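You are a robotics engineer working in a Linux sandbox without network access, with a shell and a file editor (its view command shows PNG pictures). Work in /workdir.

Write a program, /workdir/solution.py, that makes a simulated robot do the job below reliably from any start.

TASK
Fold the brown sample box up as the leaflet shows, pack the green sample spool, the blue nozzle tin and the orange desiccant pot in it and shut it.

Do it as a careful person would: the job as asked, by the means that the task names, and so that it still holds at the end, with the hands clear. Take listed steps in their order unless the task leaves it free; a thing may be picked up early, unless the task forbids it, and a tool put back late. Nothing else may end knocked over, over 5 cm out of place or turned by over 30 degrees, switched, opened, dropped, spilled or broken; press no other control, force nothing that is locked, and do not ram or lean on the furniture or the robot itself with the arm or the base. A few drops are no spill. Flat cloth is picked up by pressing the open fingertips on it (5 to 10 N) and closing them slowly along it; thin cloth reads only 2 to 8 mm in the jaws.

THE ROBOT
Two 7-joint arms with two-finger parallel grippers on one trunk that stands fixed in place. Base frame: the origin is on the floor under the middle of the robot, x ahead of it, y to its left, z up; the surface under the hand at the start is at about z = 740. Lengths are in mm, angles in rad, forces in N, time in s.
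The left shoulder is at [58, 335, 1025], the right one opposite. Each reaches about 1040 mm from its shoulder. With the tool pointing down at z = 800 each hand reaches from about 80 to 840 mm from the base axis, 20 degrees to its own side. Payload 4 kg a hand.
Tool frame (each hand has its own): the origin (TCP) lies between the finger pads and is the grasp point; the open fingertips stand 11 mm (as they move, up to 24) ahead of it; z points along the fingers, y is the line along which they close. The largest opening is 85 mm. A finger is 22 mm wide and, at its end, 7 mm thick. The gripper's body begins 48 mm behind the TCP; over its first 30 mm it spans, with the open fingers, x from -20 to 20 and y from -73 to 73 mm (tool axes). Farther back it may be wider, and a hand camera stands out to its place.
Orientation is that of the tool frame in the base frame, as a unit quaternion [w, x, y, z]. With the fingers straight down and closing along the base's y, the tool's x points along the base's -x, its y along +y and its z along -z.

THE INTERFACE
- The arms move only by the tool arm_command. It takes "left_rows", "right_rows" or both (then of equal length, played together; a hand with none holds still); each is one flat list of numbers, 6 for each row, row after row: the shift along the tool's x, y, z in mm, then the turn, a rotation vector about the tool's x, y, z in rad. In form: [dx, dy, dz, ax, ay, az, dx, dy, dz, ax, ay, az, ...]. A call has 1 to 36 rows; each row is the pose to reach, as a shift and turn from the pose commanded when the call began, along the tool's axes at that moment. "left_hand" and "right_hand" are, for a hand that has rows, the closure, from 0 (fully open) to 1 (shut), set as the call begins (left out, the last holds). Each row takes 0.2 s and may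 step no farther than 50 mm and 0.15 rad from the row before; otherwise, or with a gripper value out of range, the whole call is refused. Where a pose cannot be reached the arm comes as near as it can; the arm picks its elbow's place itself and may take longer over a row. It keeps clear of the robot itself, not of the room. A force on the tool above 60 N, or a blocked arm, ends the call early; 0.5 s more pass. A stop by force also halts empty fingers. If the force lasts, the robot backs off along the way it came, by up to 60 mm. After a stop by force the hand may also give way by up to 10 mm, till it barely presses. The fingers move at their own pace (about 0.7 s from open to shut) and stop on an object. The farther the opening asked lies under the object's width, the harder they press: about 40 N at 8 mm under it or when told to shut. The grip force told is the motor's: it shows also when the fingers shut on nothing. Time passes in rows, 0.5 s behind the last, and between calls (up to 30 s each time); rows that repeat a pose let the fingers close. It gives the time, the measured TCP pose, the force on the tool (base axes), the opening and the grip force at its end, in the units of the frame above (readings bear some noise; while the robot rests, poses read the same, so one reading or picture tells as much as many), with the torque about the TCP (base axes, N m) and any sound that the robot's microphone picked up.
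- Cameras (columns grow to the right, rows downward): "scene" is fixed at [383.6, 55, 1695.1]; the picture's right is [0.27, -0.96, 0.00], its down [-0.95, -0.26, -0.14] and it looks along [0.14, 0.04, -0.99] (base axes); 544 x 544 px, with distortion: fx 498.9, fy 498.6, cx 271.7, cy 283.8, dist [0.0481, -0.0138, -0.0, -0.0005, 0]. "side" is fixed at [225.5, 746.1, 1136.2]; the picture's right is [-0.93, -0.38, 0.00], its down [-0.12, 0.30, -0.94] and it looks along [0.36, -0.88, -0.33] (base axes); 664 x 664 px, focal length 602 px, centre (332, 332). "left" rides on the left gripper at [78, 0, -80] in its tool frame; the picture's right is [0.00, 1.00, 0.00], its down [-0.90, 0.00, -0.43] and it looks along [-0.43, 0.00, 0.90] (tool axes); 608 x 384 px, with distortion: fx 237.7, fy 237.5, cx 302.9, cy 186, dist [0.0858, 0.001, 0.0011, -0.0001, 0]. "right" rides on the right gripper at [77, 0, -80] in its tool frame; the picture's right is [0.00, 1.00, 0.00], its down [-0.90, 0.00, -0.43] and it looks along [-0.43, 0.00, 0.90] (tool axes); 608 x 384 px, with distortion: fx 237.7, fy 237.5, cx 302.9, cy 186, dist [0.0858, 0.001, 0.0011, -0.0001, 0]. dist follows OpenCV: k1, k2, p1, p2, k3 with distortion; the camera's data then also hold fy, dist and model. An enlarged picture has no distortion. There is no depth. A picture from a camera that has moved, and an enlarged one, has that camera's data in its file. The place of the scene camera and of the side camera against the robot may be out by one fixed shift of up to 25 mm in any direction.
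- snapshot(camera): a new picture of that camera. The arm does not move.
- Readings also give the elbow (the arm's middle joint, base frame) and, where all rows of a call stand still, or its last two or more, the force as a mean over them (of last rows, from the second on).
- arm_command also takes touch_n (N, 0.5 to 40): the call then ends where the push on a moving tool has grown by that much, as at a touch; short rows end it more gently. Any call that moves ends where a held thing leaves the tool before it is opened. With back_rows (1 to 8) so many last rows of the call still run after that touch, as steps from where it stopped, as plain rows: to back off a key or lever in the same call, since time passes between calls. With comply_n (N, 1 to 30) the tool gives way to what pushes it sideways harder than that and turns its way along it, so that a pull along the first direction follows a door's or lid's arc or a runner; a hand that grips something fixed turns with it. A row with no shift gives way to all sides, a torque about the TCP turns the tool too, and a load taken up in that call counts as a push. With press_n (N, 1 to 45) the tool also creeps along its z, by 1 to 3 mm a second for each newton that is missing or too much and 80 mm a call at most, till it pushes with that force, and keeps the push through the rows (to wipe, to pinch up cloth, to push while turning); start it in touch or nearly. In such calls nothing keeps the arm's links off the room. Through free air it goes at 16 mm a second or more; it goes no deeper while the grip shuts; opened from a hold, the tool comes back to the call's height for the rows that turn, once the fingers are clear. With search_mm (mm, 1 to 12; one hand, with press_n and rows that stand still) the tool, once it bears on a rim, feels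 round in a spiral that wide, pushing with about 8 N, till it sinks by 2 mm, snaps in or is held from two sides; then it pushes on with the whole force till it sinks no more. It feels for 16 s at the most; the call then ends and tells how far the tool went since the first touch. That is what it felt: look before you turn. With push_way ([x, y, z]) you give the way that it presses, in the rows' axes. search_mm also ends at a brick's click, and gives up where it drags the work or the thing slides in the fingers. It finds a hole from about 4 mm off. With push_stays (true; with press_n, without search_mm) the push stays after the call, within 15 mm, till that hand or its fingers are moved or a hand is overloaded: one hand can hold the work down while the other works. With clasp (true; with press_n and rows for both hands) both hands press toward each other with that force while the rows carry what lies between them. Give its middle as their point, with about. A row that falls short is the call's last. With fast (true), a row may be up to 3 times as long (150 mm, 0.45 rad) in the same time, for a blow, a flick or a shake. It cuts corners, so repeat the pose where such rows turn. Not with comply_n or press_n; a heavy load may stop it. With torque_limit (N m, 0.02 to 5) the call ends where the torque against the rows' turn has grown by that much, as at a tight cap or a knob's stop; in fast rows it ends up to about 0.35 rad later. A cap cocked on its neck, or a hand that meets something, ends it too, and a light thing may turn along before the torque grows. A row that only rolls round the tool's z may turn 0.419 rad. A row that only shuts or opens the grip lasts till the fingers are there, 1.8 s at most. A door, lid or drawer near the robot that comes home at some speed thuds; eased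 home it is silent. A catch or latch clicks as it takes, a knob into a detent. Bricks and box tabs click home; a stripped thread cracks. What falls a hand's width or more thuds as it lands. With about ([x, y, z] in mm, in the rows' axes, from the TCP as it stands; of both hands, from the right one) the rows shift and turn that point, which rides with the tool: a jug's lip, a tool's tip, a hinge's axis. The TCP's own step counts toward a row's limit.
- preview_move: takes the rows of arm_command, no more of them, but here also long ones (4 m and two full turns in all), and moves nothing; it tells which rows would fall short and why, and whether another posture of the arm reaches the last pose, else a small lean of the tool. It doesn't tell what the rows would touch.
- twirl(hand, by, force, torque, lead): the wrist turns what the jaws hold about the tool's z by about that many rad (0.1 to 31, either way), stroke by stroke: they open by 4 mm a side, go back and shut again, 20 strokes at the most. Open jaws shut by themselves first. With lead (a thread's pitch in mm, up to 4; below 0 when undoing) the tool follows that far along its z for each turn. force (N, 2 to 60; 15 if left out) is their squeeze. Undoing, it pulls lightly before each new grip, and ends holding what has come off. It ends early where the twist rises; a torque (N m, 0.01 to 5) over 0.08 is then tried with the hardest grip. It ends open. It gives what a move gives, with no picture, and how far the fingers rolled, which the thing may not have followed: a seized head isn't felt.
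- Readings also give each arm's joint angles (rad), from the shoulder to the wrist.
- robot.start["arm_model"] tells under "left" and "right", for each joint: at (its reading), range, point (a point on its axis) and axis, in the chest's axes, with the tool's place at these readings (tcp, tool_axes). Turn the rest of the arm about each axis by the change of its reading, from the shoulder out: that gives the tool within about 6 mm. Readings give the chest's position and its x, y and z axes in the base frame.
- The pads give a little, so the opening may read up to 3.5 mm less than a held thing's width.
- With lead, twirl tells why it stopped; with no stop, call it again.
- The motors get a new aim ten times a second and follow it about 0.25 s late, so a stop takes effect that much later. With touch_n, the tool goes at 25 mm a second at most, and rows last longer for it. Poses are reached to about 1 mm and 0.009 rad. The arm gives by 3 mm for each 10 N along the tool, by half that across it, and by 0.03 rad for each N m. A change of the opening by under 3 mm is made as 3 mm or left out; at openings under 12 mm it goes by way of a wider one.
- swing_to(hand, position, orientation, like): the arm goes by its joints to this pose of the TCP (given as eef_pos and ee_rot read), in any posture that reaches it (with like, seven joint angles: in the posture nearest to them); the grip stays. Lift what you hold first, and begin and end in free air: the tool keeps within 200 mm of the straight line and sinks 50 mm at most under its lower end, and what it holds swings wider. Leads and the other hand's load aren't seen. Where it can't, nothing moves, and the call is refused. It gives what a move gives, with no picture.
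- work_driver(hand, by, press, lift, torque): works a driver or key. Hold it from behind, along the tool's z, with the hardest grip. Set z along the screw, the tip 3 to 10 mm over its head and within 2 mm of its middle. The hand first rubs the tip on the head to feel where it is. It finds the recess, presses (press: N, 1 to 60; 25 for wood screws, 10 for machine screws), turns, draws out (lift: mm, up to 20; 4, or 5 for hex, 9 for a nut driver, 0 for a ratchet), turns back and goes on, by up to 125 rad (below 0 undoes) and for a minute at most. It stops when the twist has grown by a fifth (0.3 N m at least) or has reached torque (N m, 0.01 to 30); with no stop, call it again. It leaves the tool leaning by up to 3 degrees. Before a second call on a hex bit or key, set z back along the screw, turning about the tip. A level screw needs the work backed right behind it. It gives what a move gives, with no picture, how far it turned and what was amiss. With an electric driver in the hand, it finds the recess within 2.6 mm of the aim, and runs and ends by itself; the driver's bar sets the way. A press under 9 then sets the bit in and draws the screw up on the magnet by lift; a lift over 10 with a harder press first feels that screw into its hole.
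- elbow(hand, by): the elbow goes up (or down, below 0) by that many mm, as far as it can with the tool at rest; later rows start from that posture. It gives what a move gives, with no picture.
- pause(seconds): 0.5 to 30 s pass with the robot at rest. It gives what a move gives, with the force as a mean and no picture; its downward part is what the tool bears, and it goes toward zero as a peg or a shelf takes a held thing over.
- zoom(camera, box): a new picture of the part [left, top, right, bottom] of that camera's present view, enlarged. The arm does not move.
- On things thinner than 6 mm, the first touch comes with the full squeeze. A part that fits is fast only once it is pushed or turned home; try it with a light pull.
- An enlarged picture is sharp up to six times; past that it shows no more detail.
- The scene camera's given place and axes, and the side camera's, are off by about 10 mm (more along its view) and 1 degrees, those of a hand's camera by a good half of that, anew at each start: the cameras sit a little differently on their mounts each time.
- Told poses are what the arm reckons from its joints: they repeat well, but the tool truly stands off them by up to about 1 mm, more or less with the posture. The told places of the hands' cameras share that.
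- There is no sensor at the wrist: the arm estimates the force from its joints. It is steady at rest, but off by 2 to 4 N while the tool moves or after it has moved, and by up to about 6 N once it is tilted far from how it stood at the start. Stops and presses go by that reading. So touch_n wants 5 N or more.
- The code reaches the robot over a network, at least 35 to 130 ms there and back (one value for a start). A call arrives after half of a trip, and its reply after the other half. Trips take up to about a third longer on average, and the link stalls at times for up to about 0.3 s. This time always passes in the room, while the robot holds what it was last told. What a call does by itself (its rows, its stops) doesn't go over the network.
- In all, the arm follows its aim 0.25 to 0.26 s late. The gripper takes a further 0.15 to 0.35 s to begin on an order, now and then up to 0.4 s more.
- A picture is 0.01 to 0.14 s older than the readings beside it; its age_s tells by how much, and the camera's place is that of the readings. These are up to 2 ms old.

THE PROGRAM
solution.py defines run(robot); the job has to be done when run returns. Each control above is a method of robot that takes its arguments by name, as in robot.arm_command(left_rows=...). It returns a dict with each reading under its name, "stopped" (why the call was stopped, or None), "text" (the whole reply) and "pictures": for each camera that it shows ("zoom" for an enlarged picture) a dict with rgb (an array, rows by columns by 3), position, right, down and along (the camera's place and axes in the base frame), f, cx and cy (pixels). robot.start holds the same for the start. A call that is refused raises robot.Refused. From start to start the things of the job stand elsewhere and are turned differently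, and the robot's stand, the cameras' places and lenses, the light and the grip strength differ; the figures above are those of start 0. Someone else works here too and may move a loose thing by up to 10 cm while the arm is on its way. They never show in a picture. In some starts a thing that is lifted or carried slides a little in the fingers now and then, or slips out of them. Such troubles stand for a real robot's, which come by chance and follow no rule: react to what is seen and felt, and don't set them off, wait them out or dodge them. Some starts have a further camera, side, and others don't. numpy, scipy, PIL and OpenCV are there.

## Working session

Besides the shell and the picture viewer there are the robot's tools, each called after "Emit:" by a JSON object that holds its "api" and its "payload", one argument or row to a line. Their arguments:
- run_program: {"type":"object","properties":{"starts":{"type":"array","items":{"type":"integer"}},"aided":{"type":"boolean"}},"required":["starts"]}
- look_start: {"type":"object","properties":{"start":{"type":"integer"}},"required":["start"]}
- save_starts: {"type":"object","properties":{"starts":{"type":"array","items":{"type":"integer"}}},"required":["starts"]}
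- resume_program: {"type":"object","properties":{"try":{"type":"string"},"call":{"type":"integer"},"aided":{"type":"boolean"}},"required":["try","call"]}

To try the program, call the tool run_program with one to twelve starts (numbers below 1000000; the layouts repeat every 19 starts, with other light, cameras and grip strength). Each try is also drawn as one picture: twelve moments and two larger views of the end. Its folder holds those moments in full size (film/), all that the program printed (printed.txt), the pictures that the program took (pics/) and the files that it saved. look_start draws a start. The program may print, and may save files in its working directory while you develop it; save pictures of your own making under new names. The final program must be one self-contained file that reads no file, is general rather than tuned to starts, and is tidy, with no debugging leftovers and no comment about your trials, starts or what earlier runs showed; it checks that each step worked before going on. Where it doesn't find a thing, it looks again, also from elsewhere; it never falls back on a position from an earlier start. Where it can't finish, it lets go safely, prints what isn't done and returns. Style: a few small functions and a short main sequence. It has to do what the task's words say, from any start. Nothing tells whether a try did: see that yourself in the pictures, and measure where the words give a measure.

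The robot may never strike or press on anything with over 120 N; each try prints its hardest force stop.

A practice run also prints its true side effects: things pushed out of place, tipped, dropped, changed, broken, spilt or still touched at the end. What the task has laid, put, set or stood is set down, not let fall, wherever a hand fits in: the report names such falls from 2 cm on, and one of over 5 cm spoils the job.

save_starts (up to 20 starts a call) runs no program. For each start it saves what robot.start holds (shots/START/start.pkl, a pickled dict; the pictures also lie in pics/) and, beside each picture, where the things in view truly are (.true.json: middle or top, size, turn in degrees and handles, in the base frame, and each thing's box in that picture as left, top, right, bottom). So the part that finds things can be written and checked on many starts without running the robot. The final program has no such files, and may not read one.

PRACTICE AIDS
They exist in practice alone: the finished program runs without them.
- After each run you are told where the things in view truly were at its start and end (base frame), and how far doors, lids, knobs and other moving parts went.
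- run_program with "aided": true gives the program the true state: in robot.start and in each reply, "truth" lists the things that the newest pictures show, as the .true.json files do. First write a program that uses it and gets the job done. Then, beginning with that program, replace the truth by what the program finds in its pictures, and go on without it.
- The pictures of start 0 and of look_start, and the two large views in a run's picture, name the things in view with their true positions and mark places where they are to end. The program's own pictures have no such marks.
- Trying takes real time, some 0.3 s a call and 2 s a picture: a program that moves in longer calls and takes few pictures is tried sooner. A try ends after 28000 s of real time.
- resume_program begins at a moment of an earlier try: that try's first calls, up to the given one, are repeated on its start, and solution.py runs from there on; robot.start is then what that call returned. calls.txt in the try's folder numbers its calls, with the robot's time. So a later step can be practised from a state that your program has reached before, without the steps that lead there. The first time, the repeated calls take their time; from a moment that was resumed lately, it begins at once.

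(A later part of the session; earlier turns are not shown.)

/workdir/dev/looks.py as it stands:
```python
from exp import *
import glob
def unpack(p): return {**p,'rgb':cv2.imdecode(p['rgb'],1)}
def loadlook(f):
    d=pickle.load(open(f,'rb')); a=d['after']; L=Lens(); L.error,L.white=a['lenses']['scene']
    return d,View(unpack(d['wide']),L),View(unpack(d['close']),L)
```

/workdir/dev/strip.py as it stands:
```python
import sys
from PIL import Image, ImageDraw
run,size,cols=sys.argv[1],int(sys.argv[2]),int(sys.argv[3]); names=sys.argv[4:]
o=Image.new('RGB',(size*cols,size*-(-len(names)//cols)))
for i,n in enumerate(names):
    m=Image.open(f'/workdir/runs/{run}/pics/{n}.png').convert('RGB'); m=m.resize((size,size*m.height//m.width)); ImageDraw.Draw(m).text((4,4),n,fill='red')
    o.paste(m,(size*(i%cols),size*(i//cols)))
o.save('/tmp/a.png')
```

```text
truly, parts that move: brown sample box left back ear turns from 90 (shut) to 0 (open) degrees: 0 at the start, -47 to 167.6 on the way, 96.3 at the end; brown sample box left side turns from 90 (shut) to 0 (open) degrees: -0 at the start, -0.1 to 151.2 on the way, 90.4 at the end; brown sample box left lid wing turns from 90 (shut) to 0 (open) degrees: 0 at the start, 0 to 0.1 on the way, 0.1 at the end; brown sample box back wall turns from 90 (shut) to 0 (open) degrees: 0.5 at the start, -0.5 to 0.8 on the way, 0.7 at the end; brown sample box lid turns from 90 (shut) to 0 (open) degrees: 0.2 at the start, 0.2 to 0.5 on the way, 0.2 at the end; brown sample box inner wall turns from 90 (shut) to 0 (open) degrees: 0 at the start, 0 to 99.3 on the way, 86.6 at the end; brown sample box left front ear turns from 90 (shut) to 0 (open) degrees: 0 at the start, -47.1 to 139.8 on the way, 89.5 at the end; brown sample box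 wall top turns from 90 (shut) to 0 (open) degrees: 0 at the start, 0 to 98.4 on the way, 92.4 at the end
Stopped, as the orange desiccant pot is not to be found. Not done: packing the orange desiccant pot, shutting the lid.

start 110: the program ran to its end; ended at 642 s after 327 calls; force stops 0; side effects: none; picture: runs/125_start110/film.png
truly, at the start (base frame, mm): brown sample box middle [565.0, 90.0, 741.0], turned -135.0 degrees; green sample spool middle [474.0, 269.0, 752.0], turned 9.0 degrees; brown sample box inside top [566.0, 89.0, 743.0], turned -135.0 degrees; blue nozzle tin middle [711.0, -202.0, 750.0], turned 46.0 degrees; orange desiccant pot middle [520.0, -159.0, 754.0], turned 2.0 degrees; brown sample box right lid wing middle [618.0, -108.0, 741.0], turned to 0.0 degrees (shut 90.0, open 0.0); brown sample box right back ear middle [549.0, -52.0, 741.0], turned to 0.0 degrees (shut 90.0, open 0.0); brown sample box inner wall middle [468.0, 187.0, 741.0], turned to 0.0 degrees (shut 90.0, open 0.0); brown sample box wall top middle [485.0, 170.0, 741.0], turned to -0.0 degrees (shut 90.0, open 0.0); brown sample box left front ear middle [580.0, 234.0, 741.0], turned to -0.0 degrees (shut 90.0, open 0.0); brown sample box front wall middle [502.0, 153.0, 741.0], turned to -0.0 degrees (shut 90.0, open 0.0); brown sample box right side middle [486.0, 11.0, 741.0], turned to 0.0 degrees (shut 90.0, open 0.0); brown sample box lid middle [688.0, -33.0, 741.0], turned to 0.0 degrees (shut 90.0, open 0.0); brown sample box back wall middle [629.0, 26.0, 741.0], turned to -0.0 degrees (shut 90.0, open 0.0); brown sample box left side middle [645.0, 169.0, 741.0], turned to 0.0 degrees (shut 90.0, open 0.0); brown sample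 box right front ear middle [421.0, 76.0, 741.0], turned to -0.0 degrees (shut 90.0, open 0.0)
truly, at the end (base frame, mm): brown sample box middle [510.0, -42.0, 741.0], turned -1.0 degrees; green sample spool middle [464.0, -30.0, 755.0], turned -159.0 degrees; brown sample box inside top [510.0, -41.0, 743.0], turned -1.0 degrees; blue nozzle tin middle [560.0, -36.0, 753.0], turned -93.0 degrees; orange desiccant pot middle [516.0, -20.0, 757.0], turned 135.0 degrees; brown sample box left front ear middle [443.0, -107.0, 762.0], turned to 89.5 degrees (shut 90.0, open 0.0); brown sample box wall top middle [509.0, -108.0, 782.0], turned to 91.3 degrees (shut 90.0, open 0.0); brown sample box front wall middle [509.0, -112.0, 762.0], turned to 89.3 degrees (shut 90.0, open 0.0); brown sample box inner wall middle [509.0, -104.0, 762.0], turned to 87.7 degrees (shut 90.0, open 0.0); brown sample box lid flap middle [509.0, -100.0, 760.0], turned to 83.7 degrees (shut 90.0, open 0.0); yellow cloth middle [662.0, 529.0, 758.0], its own corners [[591.0, 600.0, 743.0], [661.0, 522.0, 743.0], [787.0, 484.0, 743.0], [594.0, 516.0, 743.0]], 25% lying open; brown sample box left side middle [418.0, -41.0, 762.0], turned to 89.8 degrees (shut 90.0, open 0.0); brown sample box right front ear middle [575.0, -109.0, 762.0], turned to 89.5 degrees (shut 90.0, open 0.0); brown sample box left lid wing middle [423.0, -36.0, 764.0], turned to 89.4 degrees (shut 90.0, open 0.0); brown sample box lid middle [510.0, -35.0, 779.0], turned to 95.7 degrees (shut 90.0, open 0.0); brown sample box left back ear middle [443.0, 25.0, 762.0], turned to 89.3 degrees (shut 90.0, open 0.0)
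truly, parts that move: brown sample box right lid wing turns from 90 (shut) to 0 (open) degrees: 0 at the start, 0 to 167.3 on the way, 98.5 at the end; brown sample box right back ear turns from 90 (shut) to 0 (open) degrees: 0 at the start, -47.6 to 148.2 on the way, 89.3 at the end; brown sample box inner wall turns from 90 (shut) to 0 (open) degrees: 0 at the start, -0.1 to 108.9 on the way, 87.7 at the end; brown sample box wall top turns from 90 (shut) to 0 (open) degrees: -0 at the start, -0.1 to 98.3 on the way, 91.3 at the end; brown sample box left front ear turns from 90 (shut) to 0 (open) degrees: -0 at the start, -54.6 to 144.7 on the way, 89.5 at the end; brown sample box front wall turns from 90 (shut) to 0 (open) degrees: -0 at the start, -0.1 to 90.7 on the way, 89.3 at the end; brown sample box right side turns from 90 (shut) to 0 (open) degrees: 0 at the start, 0 to 151.3 on the way, 90.2 at the end; brown sample box lid turns from 90 (shut) to 0 (open) degrees: 0 at the start, -10.3 to 95.7 on the way, 95.7 at the end
The box is folded, packed and shut.
```

```bash
cd /workdir; ls runs/125_start103/pics | grep png | tr '\n' ' '; P=$(ls runs/125_start103/pics | grep png | sed 's/.png//' | tail -7 | tr '\n' ' '); python3 dev/strip.py 125_start103 520 3 $(ls runs/125_start103/pics | grep scene.png | sed -n 2p | sed 's/.png//') $P
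```

```text
000_left.png 000_right.png 000_scene.png 000_side.png 004_scene.png 005_zoom.png 007_left.png 010_left.png 014_left.png 018_right.png 020_right.png 024_right.png 026_scene.png 027_zoom.png 040_scene.png 047_scene.png 048_zoom.png 053_scene.png 075_scene.png 076_zoom.png 081_scene.png 101_scene.png 102_zoom.png 109_scene.png 127_scene.png 128_zoom.png 132_scene.png 148_scene.png 149_zoom.png 160_scene.png 180_scene.png 181_zoom.png 186_scene.png 212_scene.png 213_zoom.png 217_left.png 221_scene.png 225_scene.png 226_zoom.png 230_left.png 234_scene.png 238_scene.png 239_zoom.png 240_scene.png 242_left.png 244_left.png 247_left.png 250_right.png 252_right.png 256_right.png 
```

View /tmp/a.png

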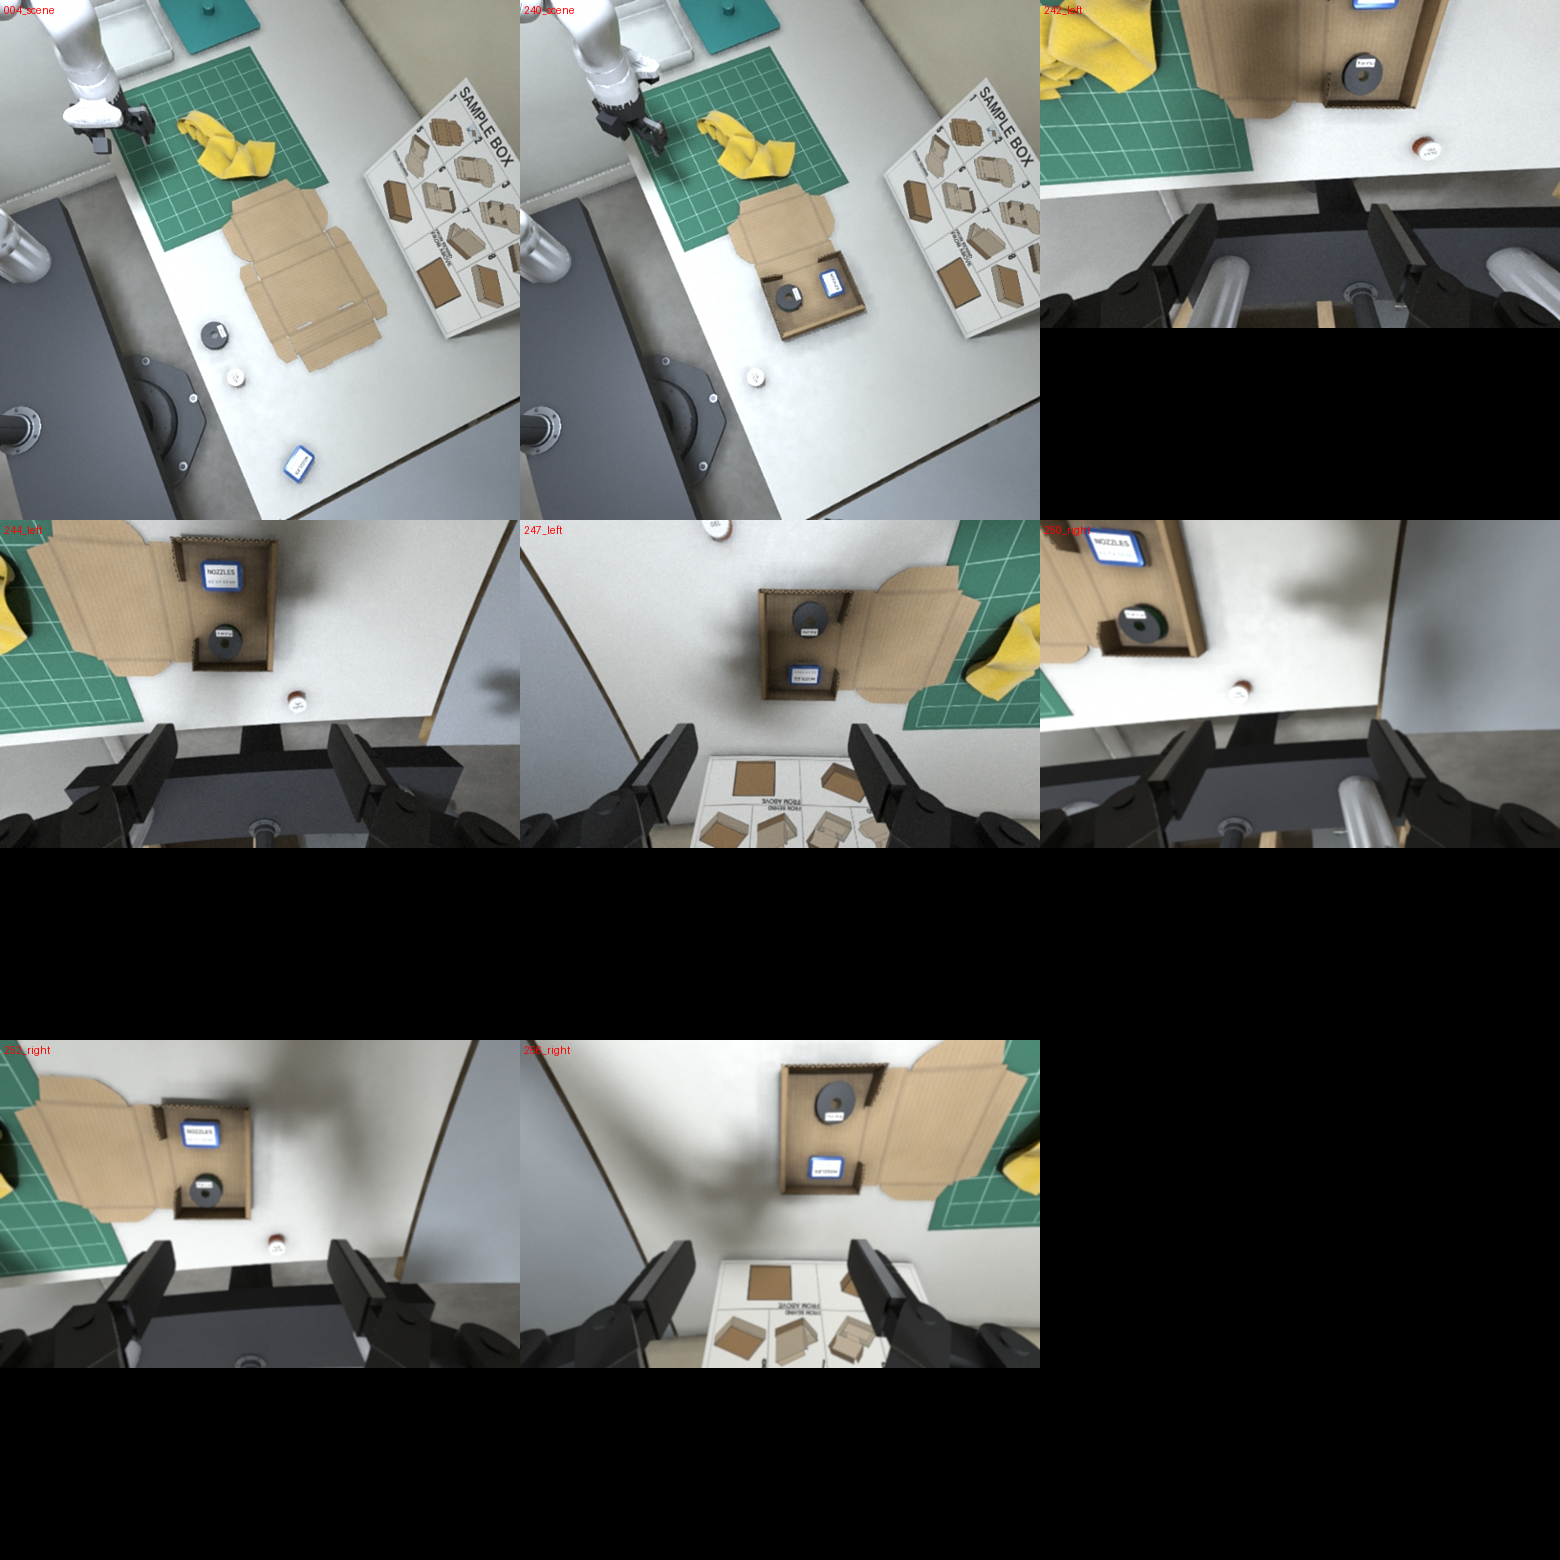

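```bash
cd /workdir; ls shots | wc -l; ls shots | sort -n | tr '\n' ' '; ls shots/0 shots/0/pics; ls dev; cat shots/0/pics/*scene.true.json | head -c 600
```

```text
38
0 1 2 3 4 5 6 7 8 9 10 11 12 13 14 15 16 17 18 19 20 21 22 23 24 25 26 27 28 29 30 31 32 33 34 35 36 37 shots/0:
pics
start.pkl

shots/0/pics:
000_left.json
000_left.png
000_left.true.json
000_right.json
000_right.png
000_right.true.json
000_scene.json
000_scene.png
000_scene.true.json
000_side.json
000_side.png
000_side.true.json
__pycache__
brief.sh
build.sh
d_steps_old.py
droptest.py
ends.py
ev_confirm.py
ev_confirm2.py
ev_items.py
ev_moved.py
ev_overhang.py
ev_regress.py
ev_route.py
ev_search.py
ev_seat.py
exp.py
falltest.py
hov.py
hov2.py
lib.py
lk.sh
load.py
logs.sh
looks.py
off.py
prim.py
rect.py
relook.py
replay.py
show.py
shutspy.py
shuttest.py
sol_lid.py
strip.py
sv.py
sv2.py
t_lock.py
traced.sh
tracer.py
```

Emit:
{"api": "save_starts", "payload": {
  "starts": [103,1000,1001,1002,1003,1004,1005,1006,1007,1008,1009,1010,1011,1012,1013,1014,1015,1016,1017,1018]
}}

```text
shots/103: start.pkl, pics/000_scene.true.json, pics/000_right.true.json, pics/000_left.true.json, pics/000_side.true.json
shots/1000: start.pkl, pics/000_scene.true.json, pics/000_right.true.json, pics/000_left.true.json, pics/000_side.true.json
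shots/1001: start.pkl, pics/000_scene.true.json, pics/000_right.true.json, pics/000_left.true.json, pics/000_side.true.json
shots/1002: start.pkl, pics/000_scene.true.json, pics/000_right.true.json, pics/000_left.true.json, pics/000_side.true.json
shots/1003: start.pkl, pics/000_scene.true.json, pics/000_right.true.json, pics/000_left.true.json, pics/000_side.true.json
shots/1004: start.pkl, pics/000_scene.true.json, pics/000_right.true.json, pics/000_left.true.json, pics/000_side.true.json
shots/1005: start.pkl, pics/000_scene.true.json, pics/000_right.true.json, pics/000_left.true.json, pics/000_side.true.json
shots/1006: start.pkl, pics/000_scene.true.json, pics/000_right.true.json, pics/000_left.true.json, pics/000_side.true.json
shots/1007: start.pkl, pics/000_scene.true.json, pics/000_right.true.json, pics/000_left.true.json, pics/000_side.true.json
shots/1008: start.pkl, pics/000_scene.true.json, pics/000_right.true.json, pics/000_left.true.json, pics/000_side.true.json
shots/1009: start.pkl, pics/000_scene.true.json, pics/000_right.true.json, pics/000_left.true.json, pics/000_side.true.json
shots/1010: start.pkl, pics/000_scene.true.json, pics/000_right.true.json, pics/000_left.true.json, pics/000_side.true.json
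shots/1011: start.pkl, pics/000_scene.true.json, pics/000_right.true.json, pics/000_left.true.json, pics/000_side.true.json
shots/1012: start.pkl, pics/000_scene.true.json, pics/000_right.true.json, pics/000_left.true.json, pics/000_side.true.json
shots/1013: start.pkl, pics/000_scene.true.json, pics/000_right.true.json, pics/000_left.true.json, pics/000_side.true.json
shots/1014: start.pkl, pics/000_scene.true.json, pics/000_right.true.json, pics/000_left.true.json, pics/000_side.true.json
shots/1015: start.pkl, pics/000_scene.true.json, pics/000_right.true.json, pics/000_left.true.json, pics/000_side.true.json
shots/1016: start.pkl, pics/000_scene.true.json, pics/000_right.true.json, pics/000_left.true.json, pics/000_side.true.json
shots/1017: start.pkl, pics/000_scene.true.json, pics/000_right.true.json, pics/000_left.true.json, pics/000_side.true.json
shots/1018: start.pkl, pics/000_scene.true.json, pics/000_right.true.json, pics/000_left.true.json, pics/000_side.true.json
```

```bash
cd /workdir; cat dev/ev_items.py; cat dev/off.py | head -30
```

```text
from looks import *
import json,sys,os
def cases():
    for k in range(38):
        s=pickle.load(open(f'/workdir/shots/{k}/start.pkl','rb')); T={t['name']:t for t in json.load(open(f'/workdir/shots/{k}/pics/000_scene.true.json'))} if 0 else None
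        import off
        T=off.true_things(k); L=Lens(); v=View(s['pictures']['scene'],L)
        b=T['brown sample box']; H=Frame(*b['centre'][:2],b['yaw'])
        F,_=match(v,brown,list(folded({}).values()),H.origin,50,H.yaw+np.arange(-2,3)); L.error[3:]=v.camera()[1]@(H.origin-F.origin)
        yield f's{k}',s['pictures']['scene'],L,T,np.array(off.TOPS[k%19],float).reshape(2,2)
    for f in sorted(glob.glob('/workdir/runs/0[89]*/look*.pkl')):
        d,w,c=loadlook(f); L=Lens(); L.error,L.white=d['after']['lenses']['scene']
        if d['true']: yield f[14:-4],w.picture,L,d['true'],d['after']['top']
if not os.path.exists('/tmp/cases.pkl'): pickle.dump([(a,p,(L.error,L.white),T,top) for a,p,L,T,top in cases()],open('/tmp/cases.pkl','wb'))
rows={n:[] for n in ITEMS}
for tag,p,(e,w),T,top in pickle.load(open('/tmp/cases.pkl','rb')):
    L=Lens(); L.error,L.white=e,w; v=View(p,L); top=top+[[-10,-10],[0,130]]; v.known=1-v.cover(Frame(*top.mean(0),0),[prism(oblong(*np.ptp(top,axis=0)),0,0)])
    for n,item in ITEMS.items():
        if n not in T: continue
        c=np.r_[T[n]['centre'][:2],0]; mid=np.r_[top.mean(0),0]; st=np.ptp(top,axis=0).max()/2
        f=find_item(v,item,item.far,mid,st)
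        err=f.origin[:2]-c[:2] if f else np.array([99,99])
        _,false=match(v,item.far,[item.shape],mid,st,range(0,180,12) if 'tin' in n else [0])
        rows[n].append((tag,f.score if f else 0,np.linalg.norm(err),false))
for n,r in rows.items():
    a=np.array([x[1:] for x in r]); print(n,'score min/med',a[:,0].min().round(2),np.median(a[:,0]).round(2),'err med/90',np.median(a[:,1]).round(1),np.percentile(a[:,1],90).round(1),'false max',a[:,2].max().round(2))
    print('  low',[(x[0],round(x[1],2)) for x in sorted(r,key=lambda x:x[1])[:6]]); print('  err',[(x[0],round(x[2])) for x in sorted(r,key=lambda x:-x[2])[:6]]); print('  false',[(x[0],round(x[3],2)) for x in sorted(r,key=lambda x:-x[3])[:3]],[(x[0],round(x[3],2)) for x in sorted(r[38:],key=lambda x:-x[3])[:3]])
from replay import *
CLOTH={}
def layout(j):
    T=true_things(j); S=Scene(None); b=T['brown sample box']; S.box=Frame(*b['centre'][:2],b['yaw'])
    S.items={n:Frame(*T[n]['centre'][:2],T[n]['yaw']) for n in ITEMS}
    S.top=np.array(TOPS[j%19],float).reshape(2,2); return S
def measure(j):
    out=[]
    for k in (j,j+19):
        s=pickle.load(open(f'/workdir/shots/{k}/start.pkl','rb')); T=true_things(j); L=Lens(); v=View(s['pictures']['scene'],L)
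        b=T['brown sample box']; H=Frame(*b['centre'][:2],b['yaw'])
        F,_=match(v,brown,list(folded({}).values()),H.origin,50,H.yaw+np.arange(-2,3)); L.error[3:]=v.camera()[1]@(H.origin-F.origin)
        out.append(v)
    return out
TOPS=[(f,r,b,r+588) for f,r,b in [(310,-260,805),(310,-260,802),(408,-210,902),(408,-260,927),(458,-310,952),(358,-310,855),(258,-210,758),(408,-310,935),(310,-360,805),(258,-160,712),(258,-260,760),(358,-260,860),(408,-210,895),(358,-160,864),(358,-260,850),(408,-260,875),(258,-260,743),(408,-160,925),(358,-210,840)]]
def costs(S,steps):
    o=[]
    for k,*a in steps:
        try: t=k(S,*a); o.append(f'{t.hand[0]}{t.cost:.0f}')
        except Trouble as e: o.append('X'+str(e)[3])
    return o
```

Emit:
{"api": "save_starts", "payload": {
  "starts": [1019,1020,1021,1022,1023,1024,1025,1026,1027,1028,1029,1030,1031,1032,1033,1034,1035,1036,1037,1038]
}}

```text
shots/1019: start.pkl, pics/000_scene.true.json, pics/000_right.true.json, pics/000_left.true.json, pics/000_side.true.json
shots/1020: start.pkl, pics/000_scene.true.json, pics/000_right.true.json, pics/000_left.true.json, pics/000_side.true.json
shots/1021: start.pkl, pics/000_scene.true.json, pics/000_right.true.json, pics/000_left.true.json, pics/000_side.true.json
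shots/1022: start.pkl, pics/000_scene.true.json, pics/000_right.true.json, pics/000_left.true.json, pics/000_side.true.json
shots/1023: start.pkl, pics/000_scene.true.json, pics/000_right.true.json, pics/000_left.true.json, pics/000_side.true.json
shots/1024: start.pkl, pics/000_scene.true.json, pics/000_right.true.json, pics/000_left.true.json, pics/000_side.true.json
shots/1025: start.pkl, pics/000_scene.true.json, pics/000_right.true.json, pics/000_left.true.json, pics/000_side.true.json
shots/1026: start.pkl, pics/000_scene.true.json, pics/000_right.true.json, pics/000_left.true.json, pics/000_side.true.json
shots/1027: start.pkl, pics/000_scene.true.json, pics/000_right.true.json, pics/000_left.true.json, pics/000_side.true.json
shots/1028: start.pkl, pics/000_scene.true.json, pics/000_right.true.json, pics/000_left.true.json, pics/000_side.true.json
shots/1029: start.pkl, pics/000_scene.true.json, pics/000_right.true.json, pics/000_left.true.json, pics/000_side.true.json
shots/1030: start.pkl, pics/000_scene.true.json, pics/000_right.true.json, pics/000_left.true.json, pics/000_side.true.json
shots/1031: start.pkl, pics/000_scene.true.json, pics/000_right.true.json, pics/000_left.true.json, pics/000_side.true.json
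shots/1032: start.pkl, pics/000_scene.true.json, pics/000_right.true.json, pics/000_left.true.json, pics/000_side.true.json
shots/1033: start.pkl, pics/000_scene.true.json, pics/000_right.true.json, pics/000_left.true.json, pics/000_side.true.json
shots/1034: start.pkl, pics/000_scene.true.json, pics/000_right.true.json, pics/000_left.true.json, pics/000_side.true.json
shots/1035: start.pkl, pics/000_scene.true.json, pics/000_right.true.json, pics/000_left.true.json, pics/000_side.true.json
shots/1036: start.pkl, pics/000_scene.true.json, pics/000_right.true.json, pics/000_left.true.json, pics/000_side.true.json
shots/1037: start.pkl, pics/000_scene.true.json, pics/000_right.true.json, pics/000_left.true.json, pics/000_side.true.json
shots/1038: start.pkl, pics/000_scene.true.json, pics/000_right.true.json, pics/000_left.true.json, pics/000_side.true.json
```

Emit:
{"api": "save_starts", "payload": {
  "starts": [1039,1040,1041,1042,1043,1044,1045,1046,1047,1048,1049,1050,1051,1052,1053,1054,1055,1056,1057,1058]
}}

```text
shots/1039: start.pkl, pics/000_scene.true.json, pics/000_right.true.json, pics/000_left.true.json, pics/000_side.true.json
shots/1040: start.pkl, pics/000_scene.true.json, pics/000_right.true.json, pics/000_left.true.json, pics/000_side.true.json
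shots/1041: start.pkl, pics/000_scene.true.json, pics/000_right.true.json, pics/000_left.true.json, pics/000_side.true.json
shots/1042: start.pkl, pics/000_scene.true.json, pics/000_right.true.json, pics/000_left.true.json, pics/000_side.true.json
shots/1043: start.pkl, pics/000_scene.true.json, pics/000_right.true.json, pics/000_left.true.json, pics/000_side.true.json
shots/1044: start.pkl, pics/000_scene.true.json, pics/000_right.true.json, pics/000_left.true.json, pics/000_side.true.json
shots/1045: start.pkl, pics/000_scene.true.json, pics/000_right.true.json, pics/000_left.true.json, pics/000_side.true.json
shots/1046: start.pkl, pics/000_scene.true.json, pics/000_right.true.json, pics/000_left.true.json, pics/000_side.true.json
shots/1047: start.pkl, pics/000_scene.true.json, pics/000_right.true.json, pics/000_left.true.json, pics/000_side.true.json
shots/1048: start.pkl, pics/000_scene.true.json, pics/000_right.true.json, pics/000_left.true.json, pics/000_side.true.json
shots/1049: start.pkl, pics/000_scene.true.json, pics/000_right.true.json, pics/000_left.true.json, pics/000_side.true.json
shots/1050: start.pkl, pics/000_scene.true.json, pics/000_right.true.json, pics/000_left.true.json, pics/000_side.true.json
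shots/1051: start.pkl, pics/000_scene.true.json, pics/000_right.true.json, pics/000_left.true.json, pics/000_side.true.json
shots/1052: start.pkl, pics/000_scene.true.json, pics/000_right.true.json, pics/000_left.true.json, pics/000_side.true.json
shots/1053: start.pkl, pics/000_scene.true.json, pics/000_right.true.json, pics/000_left.true.json, pics/000_side.true.json
shots/1054: start.pkl, pics/000_scene.true.json, pics/000_right.true.json, pics/000_left.true.json, pics/000_side.true.json
shots/1055: start.pkl, pics/000_scene.true.json, pics/000_right.true.json, pics/000_left.true.json, pics/000_side.true.json
shots/1056: start.pkl, pics/000_scene.true.json, pics/000_right.true.json, pics/000_left.true.json, pics/000_side.true.json
shots/1057: start.pkl, pics/000_scene.true.json, pics/000_right.true.json, pics/000_left.true.json, pics/000_side.true.json
shots/1058: start.pkl, pics/000_scene.true.json, pics/000_right.true.json, pics/000_left.true.json, pics/000_side.true.json
```

Emit:
{"api": "save_starts", "payload": {
  "starts": [1059,1060,1061,1062,1063,1064,1065,1066,1067,1068,1069,1070,1071,1072,1073,1074,1075,1076,1077,1078]
}}

```text
shots/1059: start.pkl, pics/000_scene.true.json, pics/000_right.true.json, pics/000_left.true.json, pics/000_side.true.json
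shots/1060: start.pkl, pics/000_scene.true.json, pics/000_right.true.json, pics/000_left.true.json, pics/000_side.true.json
shots/1061: start.pkl, pics/000_scene.true.json, pics/000_right.true.json, pics/000_left.true.json, pics/000_side.true.json
shots/1062: start.pkl, pics/000_scene.true.json, pics/000_right.true.json, pics/000_left.true.json, pics/000_side.true.json
shots/1063: start.pkl, pics/000_scene.true.json, pics/000_right.true.json, pics/000_left.true.json, pics/000_side.true.json
shots/1064: start.pkl, pics/000_scene.true.json, pics/000_right.true.json, pics/000_left.true.json, pics/000_side.true.json
shots/1065: start.pkl, pics/000_scene.true.json, pics/000_right.true.json, pics/000_left.true.json, pics/000_side.true.json
shots/1066: start.pkl, pics/000_scene.true.json, pics/000_right.true.json, pics/000_left.true.json, pics/000_side.true.json
shots/1067: start.pkl, pics/000_scene.true.json, pics/000_right.true.json, pics/000_left.true.json, pics/000_side.true.json
shots/1068: start.pkl, pics/000_scene.true.json, pics/000_right.true.json, pics/000_left.true.json, pics/000_side.true.json
shots/1069: start.pkl, pics/000_scene.true.json, pics/000_right.true.json, pics/000_left.true.json, pics/000_side.true.json
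shots/1070: start.pkl, pics/000_scene.true.json, pics/000_right.true.json, pics/000_left.true.json, pics/000_side.true.json
shots/1071: start.pkl, pics/000_scene.true.json, pics/000_right.true.json, pics/000_left.true.json, pics/000_side.true.json
shots/1072: start.pkl, pics/000_scene.true.json, pics/000_right.true.json, pics/000_left.true.json, pics/000_side.true.json
shots/1073: start.pkl, pics/000_scene.true.json, pics/000_right.true.json, pics/000_left.true.json, pics/000_side.true.json
shots/1074: start.pkl, pics/000_scene.true.json, pics/000_right.true.json, pics/000_left.true.json, pics/000_side.true.json
shots/1075: start.pkl, pics/000_scene.true.json, pics/000_right.true.json, pics/000_left.true.json, pics/000_side.true.json
shots/1076: start.pkl, pics/000_scene.true.json, pics/000_right.true.json, pics/000_left.true.json, pics/000_side.true.json
shots/1077: start.pkl, pics/000_scene.true.json, pics/000_right.true.json, pics/000_left.true.json, pics/000_side.true.json
shots/1078: start.pkl, pics/000_scene.true.json, pics/000_right.true.json, pics/000_left.true.json, pics/000_side.true.json
```

Emit:
{"api": "save_starts", "payload": {
  "starts": [1079,1080,1081,1082,1083,1084,1085,1086,1087,1088,1089,1090,1091,1092,1093,1094,1095,1096,1097,1098]
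}}

```text
shots/1079: start.pkl, pics/000_scene.true.json, pics/000_right.true.json, pics/000_left.true.json, pics/000_side.true.json
shots/1080: start.pkl, pics/000_scene.true.json, pics/000_right.true.json, pics/000_left.true.json, pics/000_side.true.json
shots/1081: start.pkl, pics/000_scene.true.json, pics/000_right.true.json, pics/000_left.true.json, pics/000_side.true.json
shots/1082: start.pkl, pics/000_scene.true.json, pics/000_right.true.json, pics/000_left.true.json, pics/000_side.true.json
shots/1083: start.pkl, pics/000_scene.true.json, pics/000_right.true.json, pics/000_left.true.json, pics/000_side.true.json
shots/1084: start.pkl, pics/000_scene.true.json, pics/000_right.true.json, pics/000_left.true.json, pics/000_side.true.json
shots/1085: start.pkl, pics/000_scene.true.json, pics/000_right.true.json, pics/000_left.true.json, pics/000_side.true.json
shots/1086: start.pkl, pics/000_scene.true.json, pics/000_right.true.json, pics/000_left.true.json, pics/000_side.true.json
shots/1087: start.pkl, pics/000_scene.true.json, pics/000_right.true.json, pics/000_left.true.json, pics/000_side.true.json
shots/1088: start.pkl, pics/000_scene.true.json, pics/000_right.true.json, pics/000_left.true.json, pics/000_side.true.json
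shots/1089: start.pkl, pics/000_scene.true.json, pics/000_right.true.json, pics/000_left.true.json, pics/000_side.true.json
shots/1090: start.pkl, pics/000_scene.true.json, pics/000_right.true.json, pics/000_left.true.json, pics/000_side.true.json
shots/1091: start.pkl, pics/000_scene.true.json, pics/000_right.true.json, pics/000_left.true.json, pics/000_side.true.json
shots/1092: start.pkl, pics/000_scene.true.json, pics/000_right.true.json, pics/000_left.true.json, pics/000_side.true.json
shots/1093: start.pkl, pics/000_scene.true.json, pics/000_right.true.json, pics/000_left.true.json, pics/000_side.true.json
shots/1094: start.pkl, pics/000_scene.true.json, pics/000_right.true.json, pics/000_left.true.json, pics/000_side.true.json
shots/1095: start.pkl, pics/000_scene.true.json, pics/000_right.true.json, pics/000_left.true.json, pics/000_side.true.json
shots/1096: start.pkl, pics/000_scene.true.json, pics/000_right.true.json, pics/000_left.true.json, pics/000_side.true.json
shots/1097: start.pkl, pics/000_scene.true.json, pics/000_right.true.json, pics/000_left.true.json, pics/000_side.true.json
shots/1098: start.pkl, pics/000_scene.true.json, pics/000_right.true.json, pics/000_left.true.json, pics/000_side.true.json
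```

Emit:
{"api": "save_starts", "payload": {
  "starts": [1099,1100,1101,1102,1103,1104,1105,1106,1107,1108,1109,1110,1111,1112,1113,1114,1115,1116,1117,1118]
}}

```text
shots/1099: start.pkl, pics/000_scene.true.json, pics/000_right.true.json, pics/000_left.true.json, pics/000_side.true.json
shots/1100: start.pkl, pics/000_scene.true.json, pics/000_right.true.json, pics/000_left.true.json, pics/000_side.true.json
shots/1101: start.pkl, pics/000_scene.true.json, pics/000_right.true.json, pics/000_left.true.json, pics/000_side.true.json
shots/1102: start.pkl, pics/000_scene.true.json, pics/000_right.true.json, pics/000_left.true.json, pics/000_side.true.json
shots/1103: start.pkl, pics/000_scene.true.json, pics/000_right.true.json, pics/000_left.true.json, pics/000_side.true.json
shots/1104: start.pkl, pics/000_scene.true.json, pics/000_right.true.json, pics/000_left.true.json, pics/000_side.true.json
shots/1105: start.pkl, pics/000_scene.true.json, pics/000_right.true.json, pics/000_left.true.json, pics/000_side.true.json
shots/1106: start.pkl, pics/000_scene.true.json, pics/000_right.true.json, pics/000_left.true.json, pics/000_side.true.json
shots/1107: start.pkl, pics/000_scene.true.json, pics/000_right.true.json, pics/000_left.true.json, pics/000_side.true.json
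shots/1108: start.pkl, pics/000_scene.true.json, pics/000_right.true.json, pics/000_left.true.json, pics/000_side.true.json
shots/1109: start.pkl, pics/000_scene.true.json, pics/000_right.true.json, pics/000_left.true.json, pics/000_side.true.json
shots/1110: start.pkl, pics/000_scene.true.json, pics/000_right.true.json, pics/000_left.true.json, pics/000_side.true.json
shots/1111: start.pkl, pics/000_scene.true.json, pics/000_right.true.json, pics/000_left.true.json, pics/000_side.true.json
shots/1112: start.pkl, pics/000_scene.true.json, pics/000_right.true.json, pics/000_left.true.json, pics/000_side.true.json
shots/1113: start.pkl, pics/000_scene.true.json, pics/000_right.true.json, pics/000_left.true.json, pics/000_side.true.json
shots/1114: start.pkl, pics/000_scene.true.json, pics/000_right.true.json, pics/000_left.true.json, pics/000_side.true.json
shots/1115: start.pkl, pics/000_scene.true.json, pics/000_right.true.json, pics/000_left.true.json, pics/000_side.true.json
shots/1116: start.pkl, pics/000_scene.true.json, pics/000_right.true.json, pics/000_left.true.json, pics/000_side.true.json
shots/1117: start.pkl, pics/000_scene.true.json, pics/000_right.true.json, pics/000_left.true.json, pics/000_side.true.json
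shots/1118: start.pkl, pics/000_scene.true.json, pics/000_right.true.json, pics/000_left.true.json, pics/000_side.true.json
```

Emit:
{"api": "save_starts", "payload": {
  "starts": [1119,1120,1121,1122,1123,1124,1125,1126,1127,1128,1129,1130,1131,1132,1133,1134,1135,1136,1137,1138]
}}

```text
shots/1119: start.pkl, pics/000_scene.true.json, pics/000_right.true.json, pics/000_left.true.json, pics/000_side.true.json
shots/1120: start.pkl, pics/000_scene.true.json, pics/000_right.true.json, pics/000_left.true.json, pics/000_side.true.json
shots/1121: start.pkl, pics/000_scene.true.json, pics/000_right.true.json, pics/000_left.true.json, pics/000_side.true.json
shots/1122: start.pkl, pics/000_scene.true.json, pics/000_right.true.json, pics/000_left.true.json, pics/000_side.true.json
shots/1123: start.pkl, pics/000_scene.true.json, pics/000_right.true.json, pics/000_left.true.json, pics/000_side.true.json
shots/1124: start.pkl, pics/000_scene.true.json, pics/000_right.true.json, pics/000_left.true.json, pics/000_side.true.json
shots/1125: start.pkl, pics/000_scene.true.json, pics/000_right.true.json, pics/000_left.true.json, pics/000_side.true.json
shots/1126: start.pkl, pics/000_scene.true.json, pics/000_right.true.json, pics/000_left.true.json, pics/000_side.true.json
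shots/1127: start.pkl, pics/000_scene.true.json, pics/000_right.true.json, pics/000_left.true.json, pics/000_side.true.json
shots/1128: start.pkl, pics/000_scene.true.json, pics/000_right.true.json, pics/000_left.true.json, pics/000_side.true.json
shots/1129: start.pkl, pics/000_scene.true.json, pics/000_right.true.json, pics/000_left.true.json, pics/000_side.true.json
shots/1130: start.pkl, pics/000_scene.true.json, pics/000_right.true.json, pics/000_left.true.json, pics/000_side.true.json
shots/1131: start.pkl, pics/000_scene.true.json, pics/000_right.true.json, pics/000_left.true.json, pics/000_side.true.json
shots/1132: start.pkl, pics/000_scene.true.json, pics/000_right.true.json, pics/000_left.true.json, pics/000_side.true.json
shots/1133: start.pkl, pics/000_scene.true.json, pics/000_right.true.json, pics/000_left.true.json, pics/000_side.true.json
shots/1134: start.pkl, pics/000_scene.true.json, pics/000_right.true.json, pics/000_left.true.json, pics/000_side.true.json
shots/1135: start.pkl, pics/000_scene.true.json, pics/000_right.true.json, pics/000_left.true.json, pics/000_side.true.json
shots/1136: start.pkl, pics/000_scene.true.json, pics/000_right.true.json, pics/000_left.true.json, pics/000_side.true.json
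shots/1137: start.pkl, pics/000_scene.true.json, pics/000_right.true.json, pics/000_left.true.json, pics/000_side.true.json
shots/1138: start.pkl, pics/000_scene.true.json, pics/000_right.true.json, pics/000_left.true.json, pics/000_side.true.json
```

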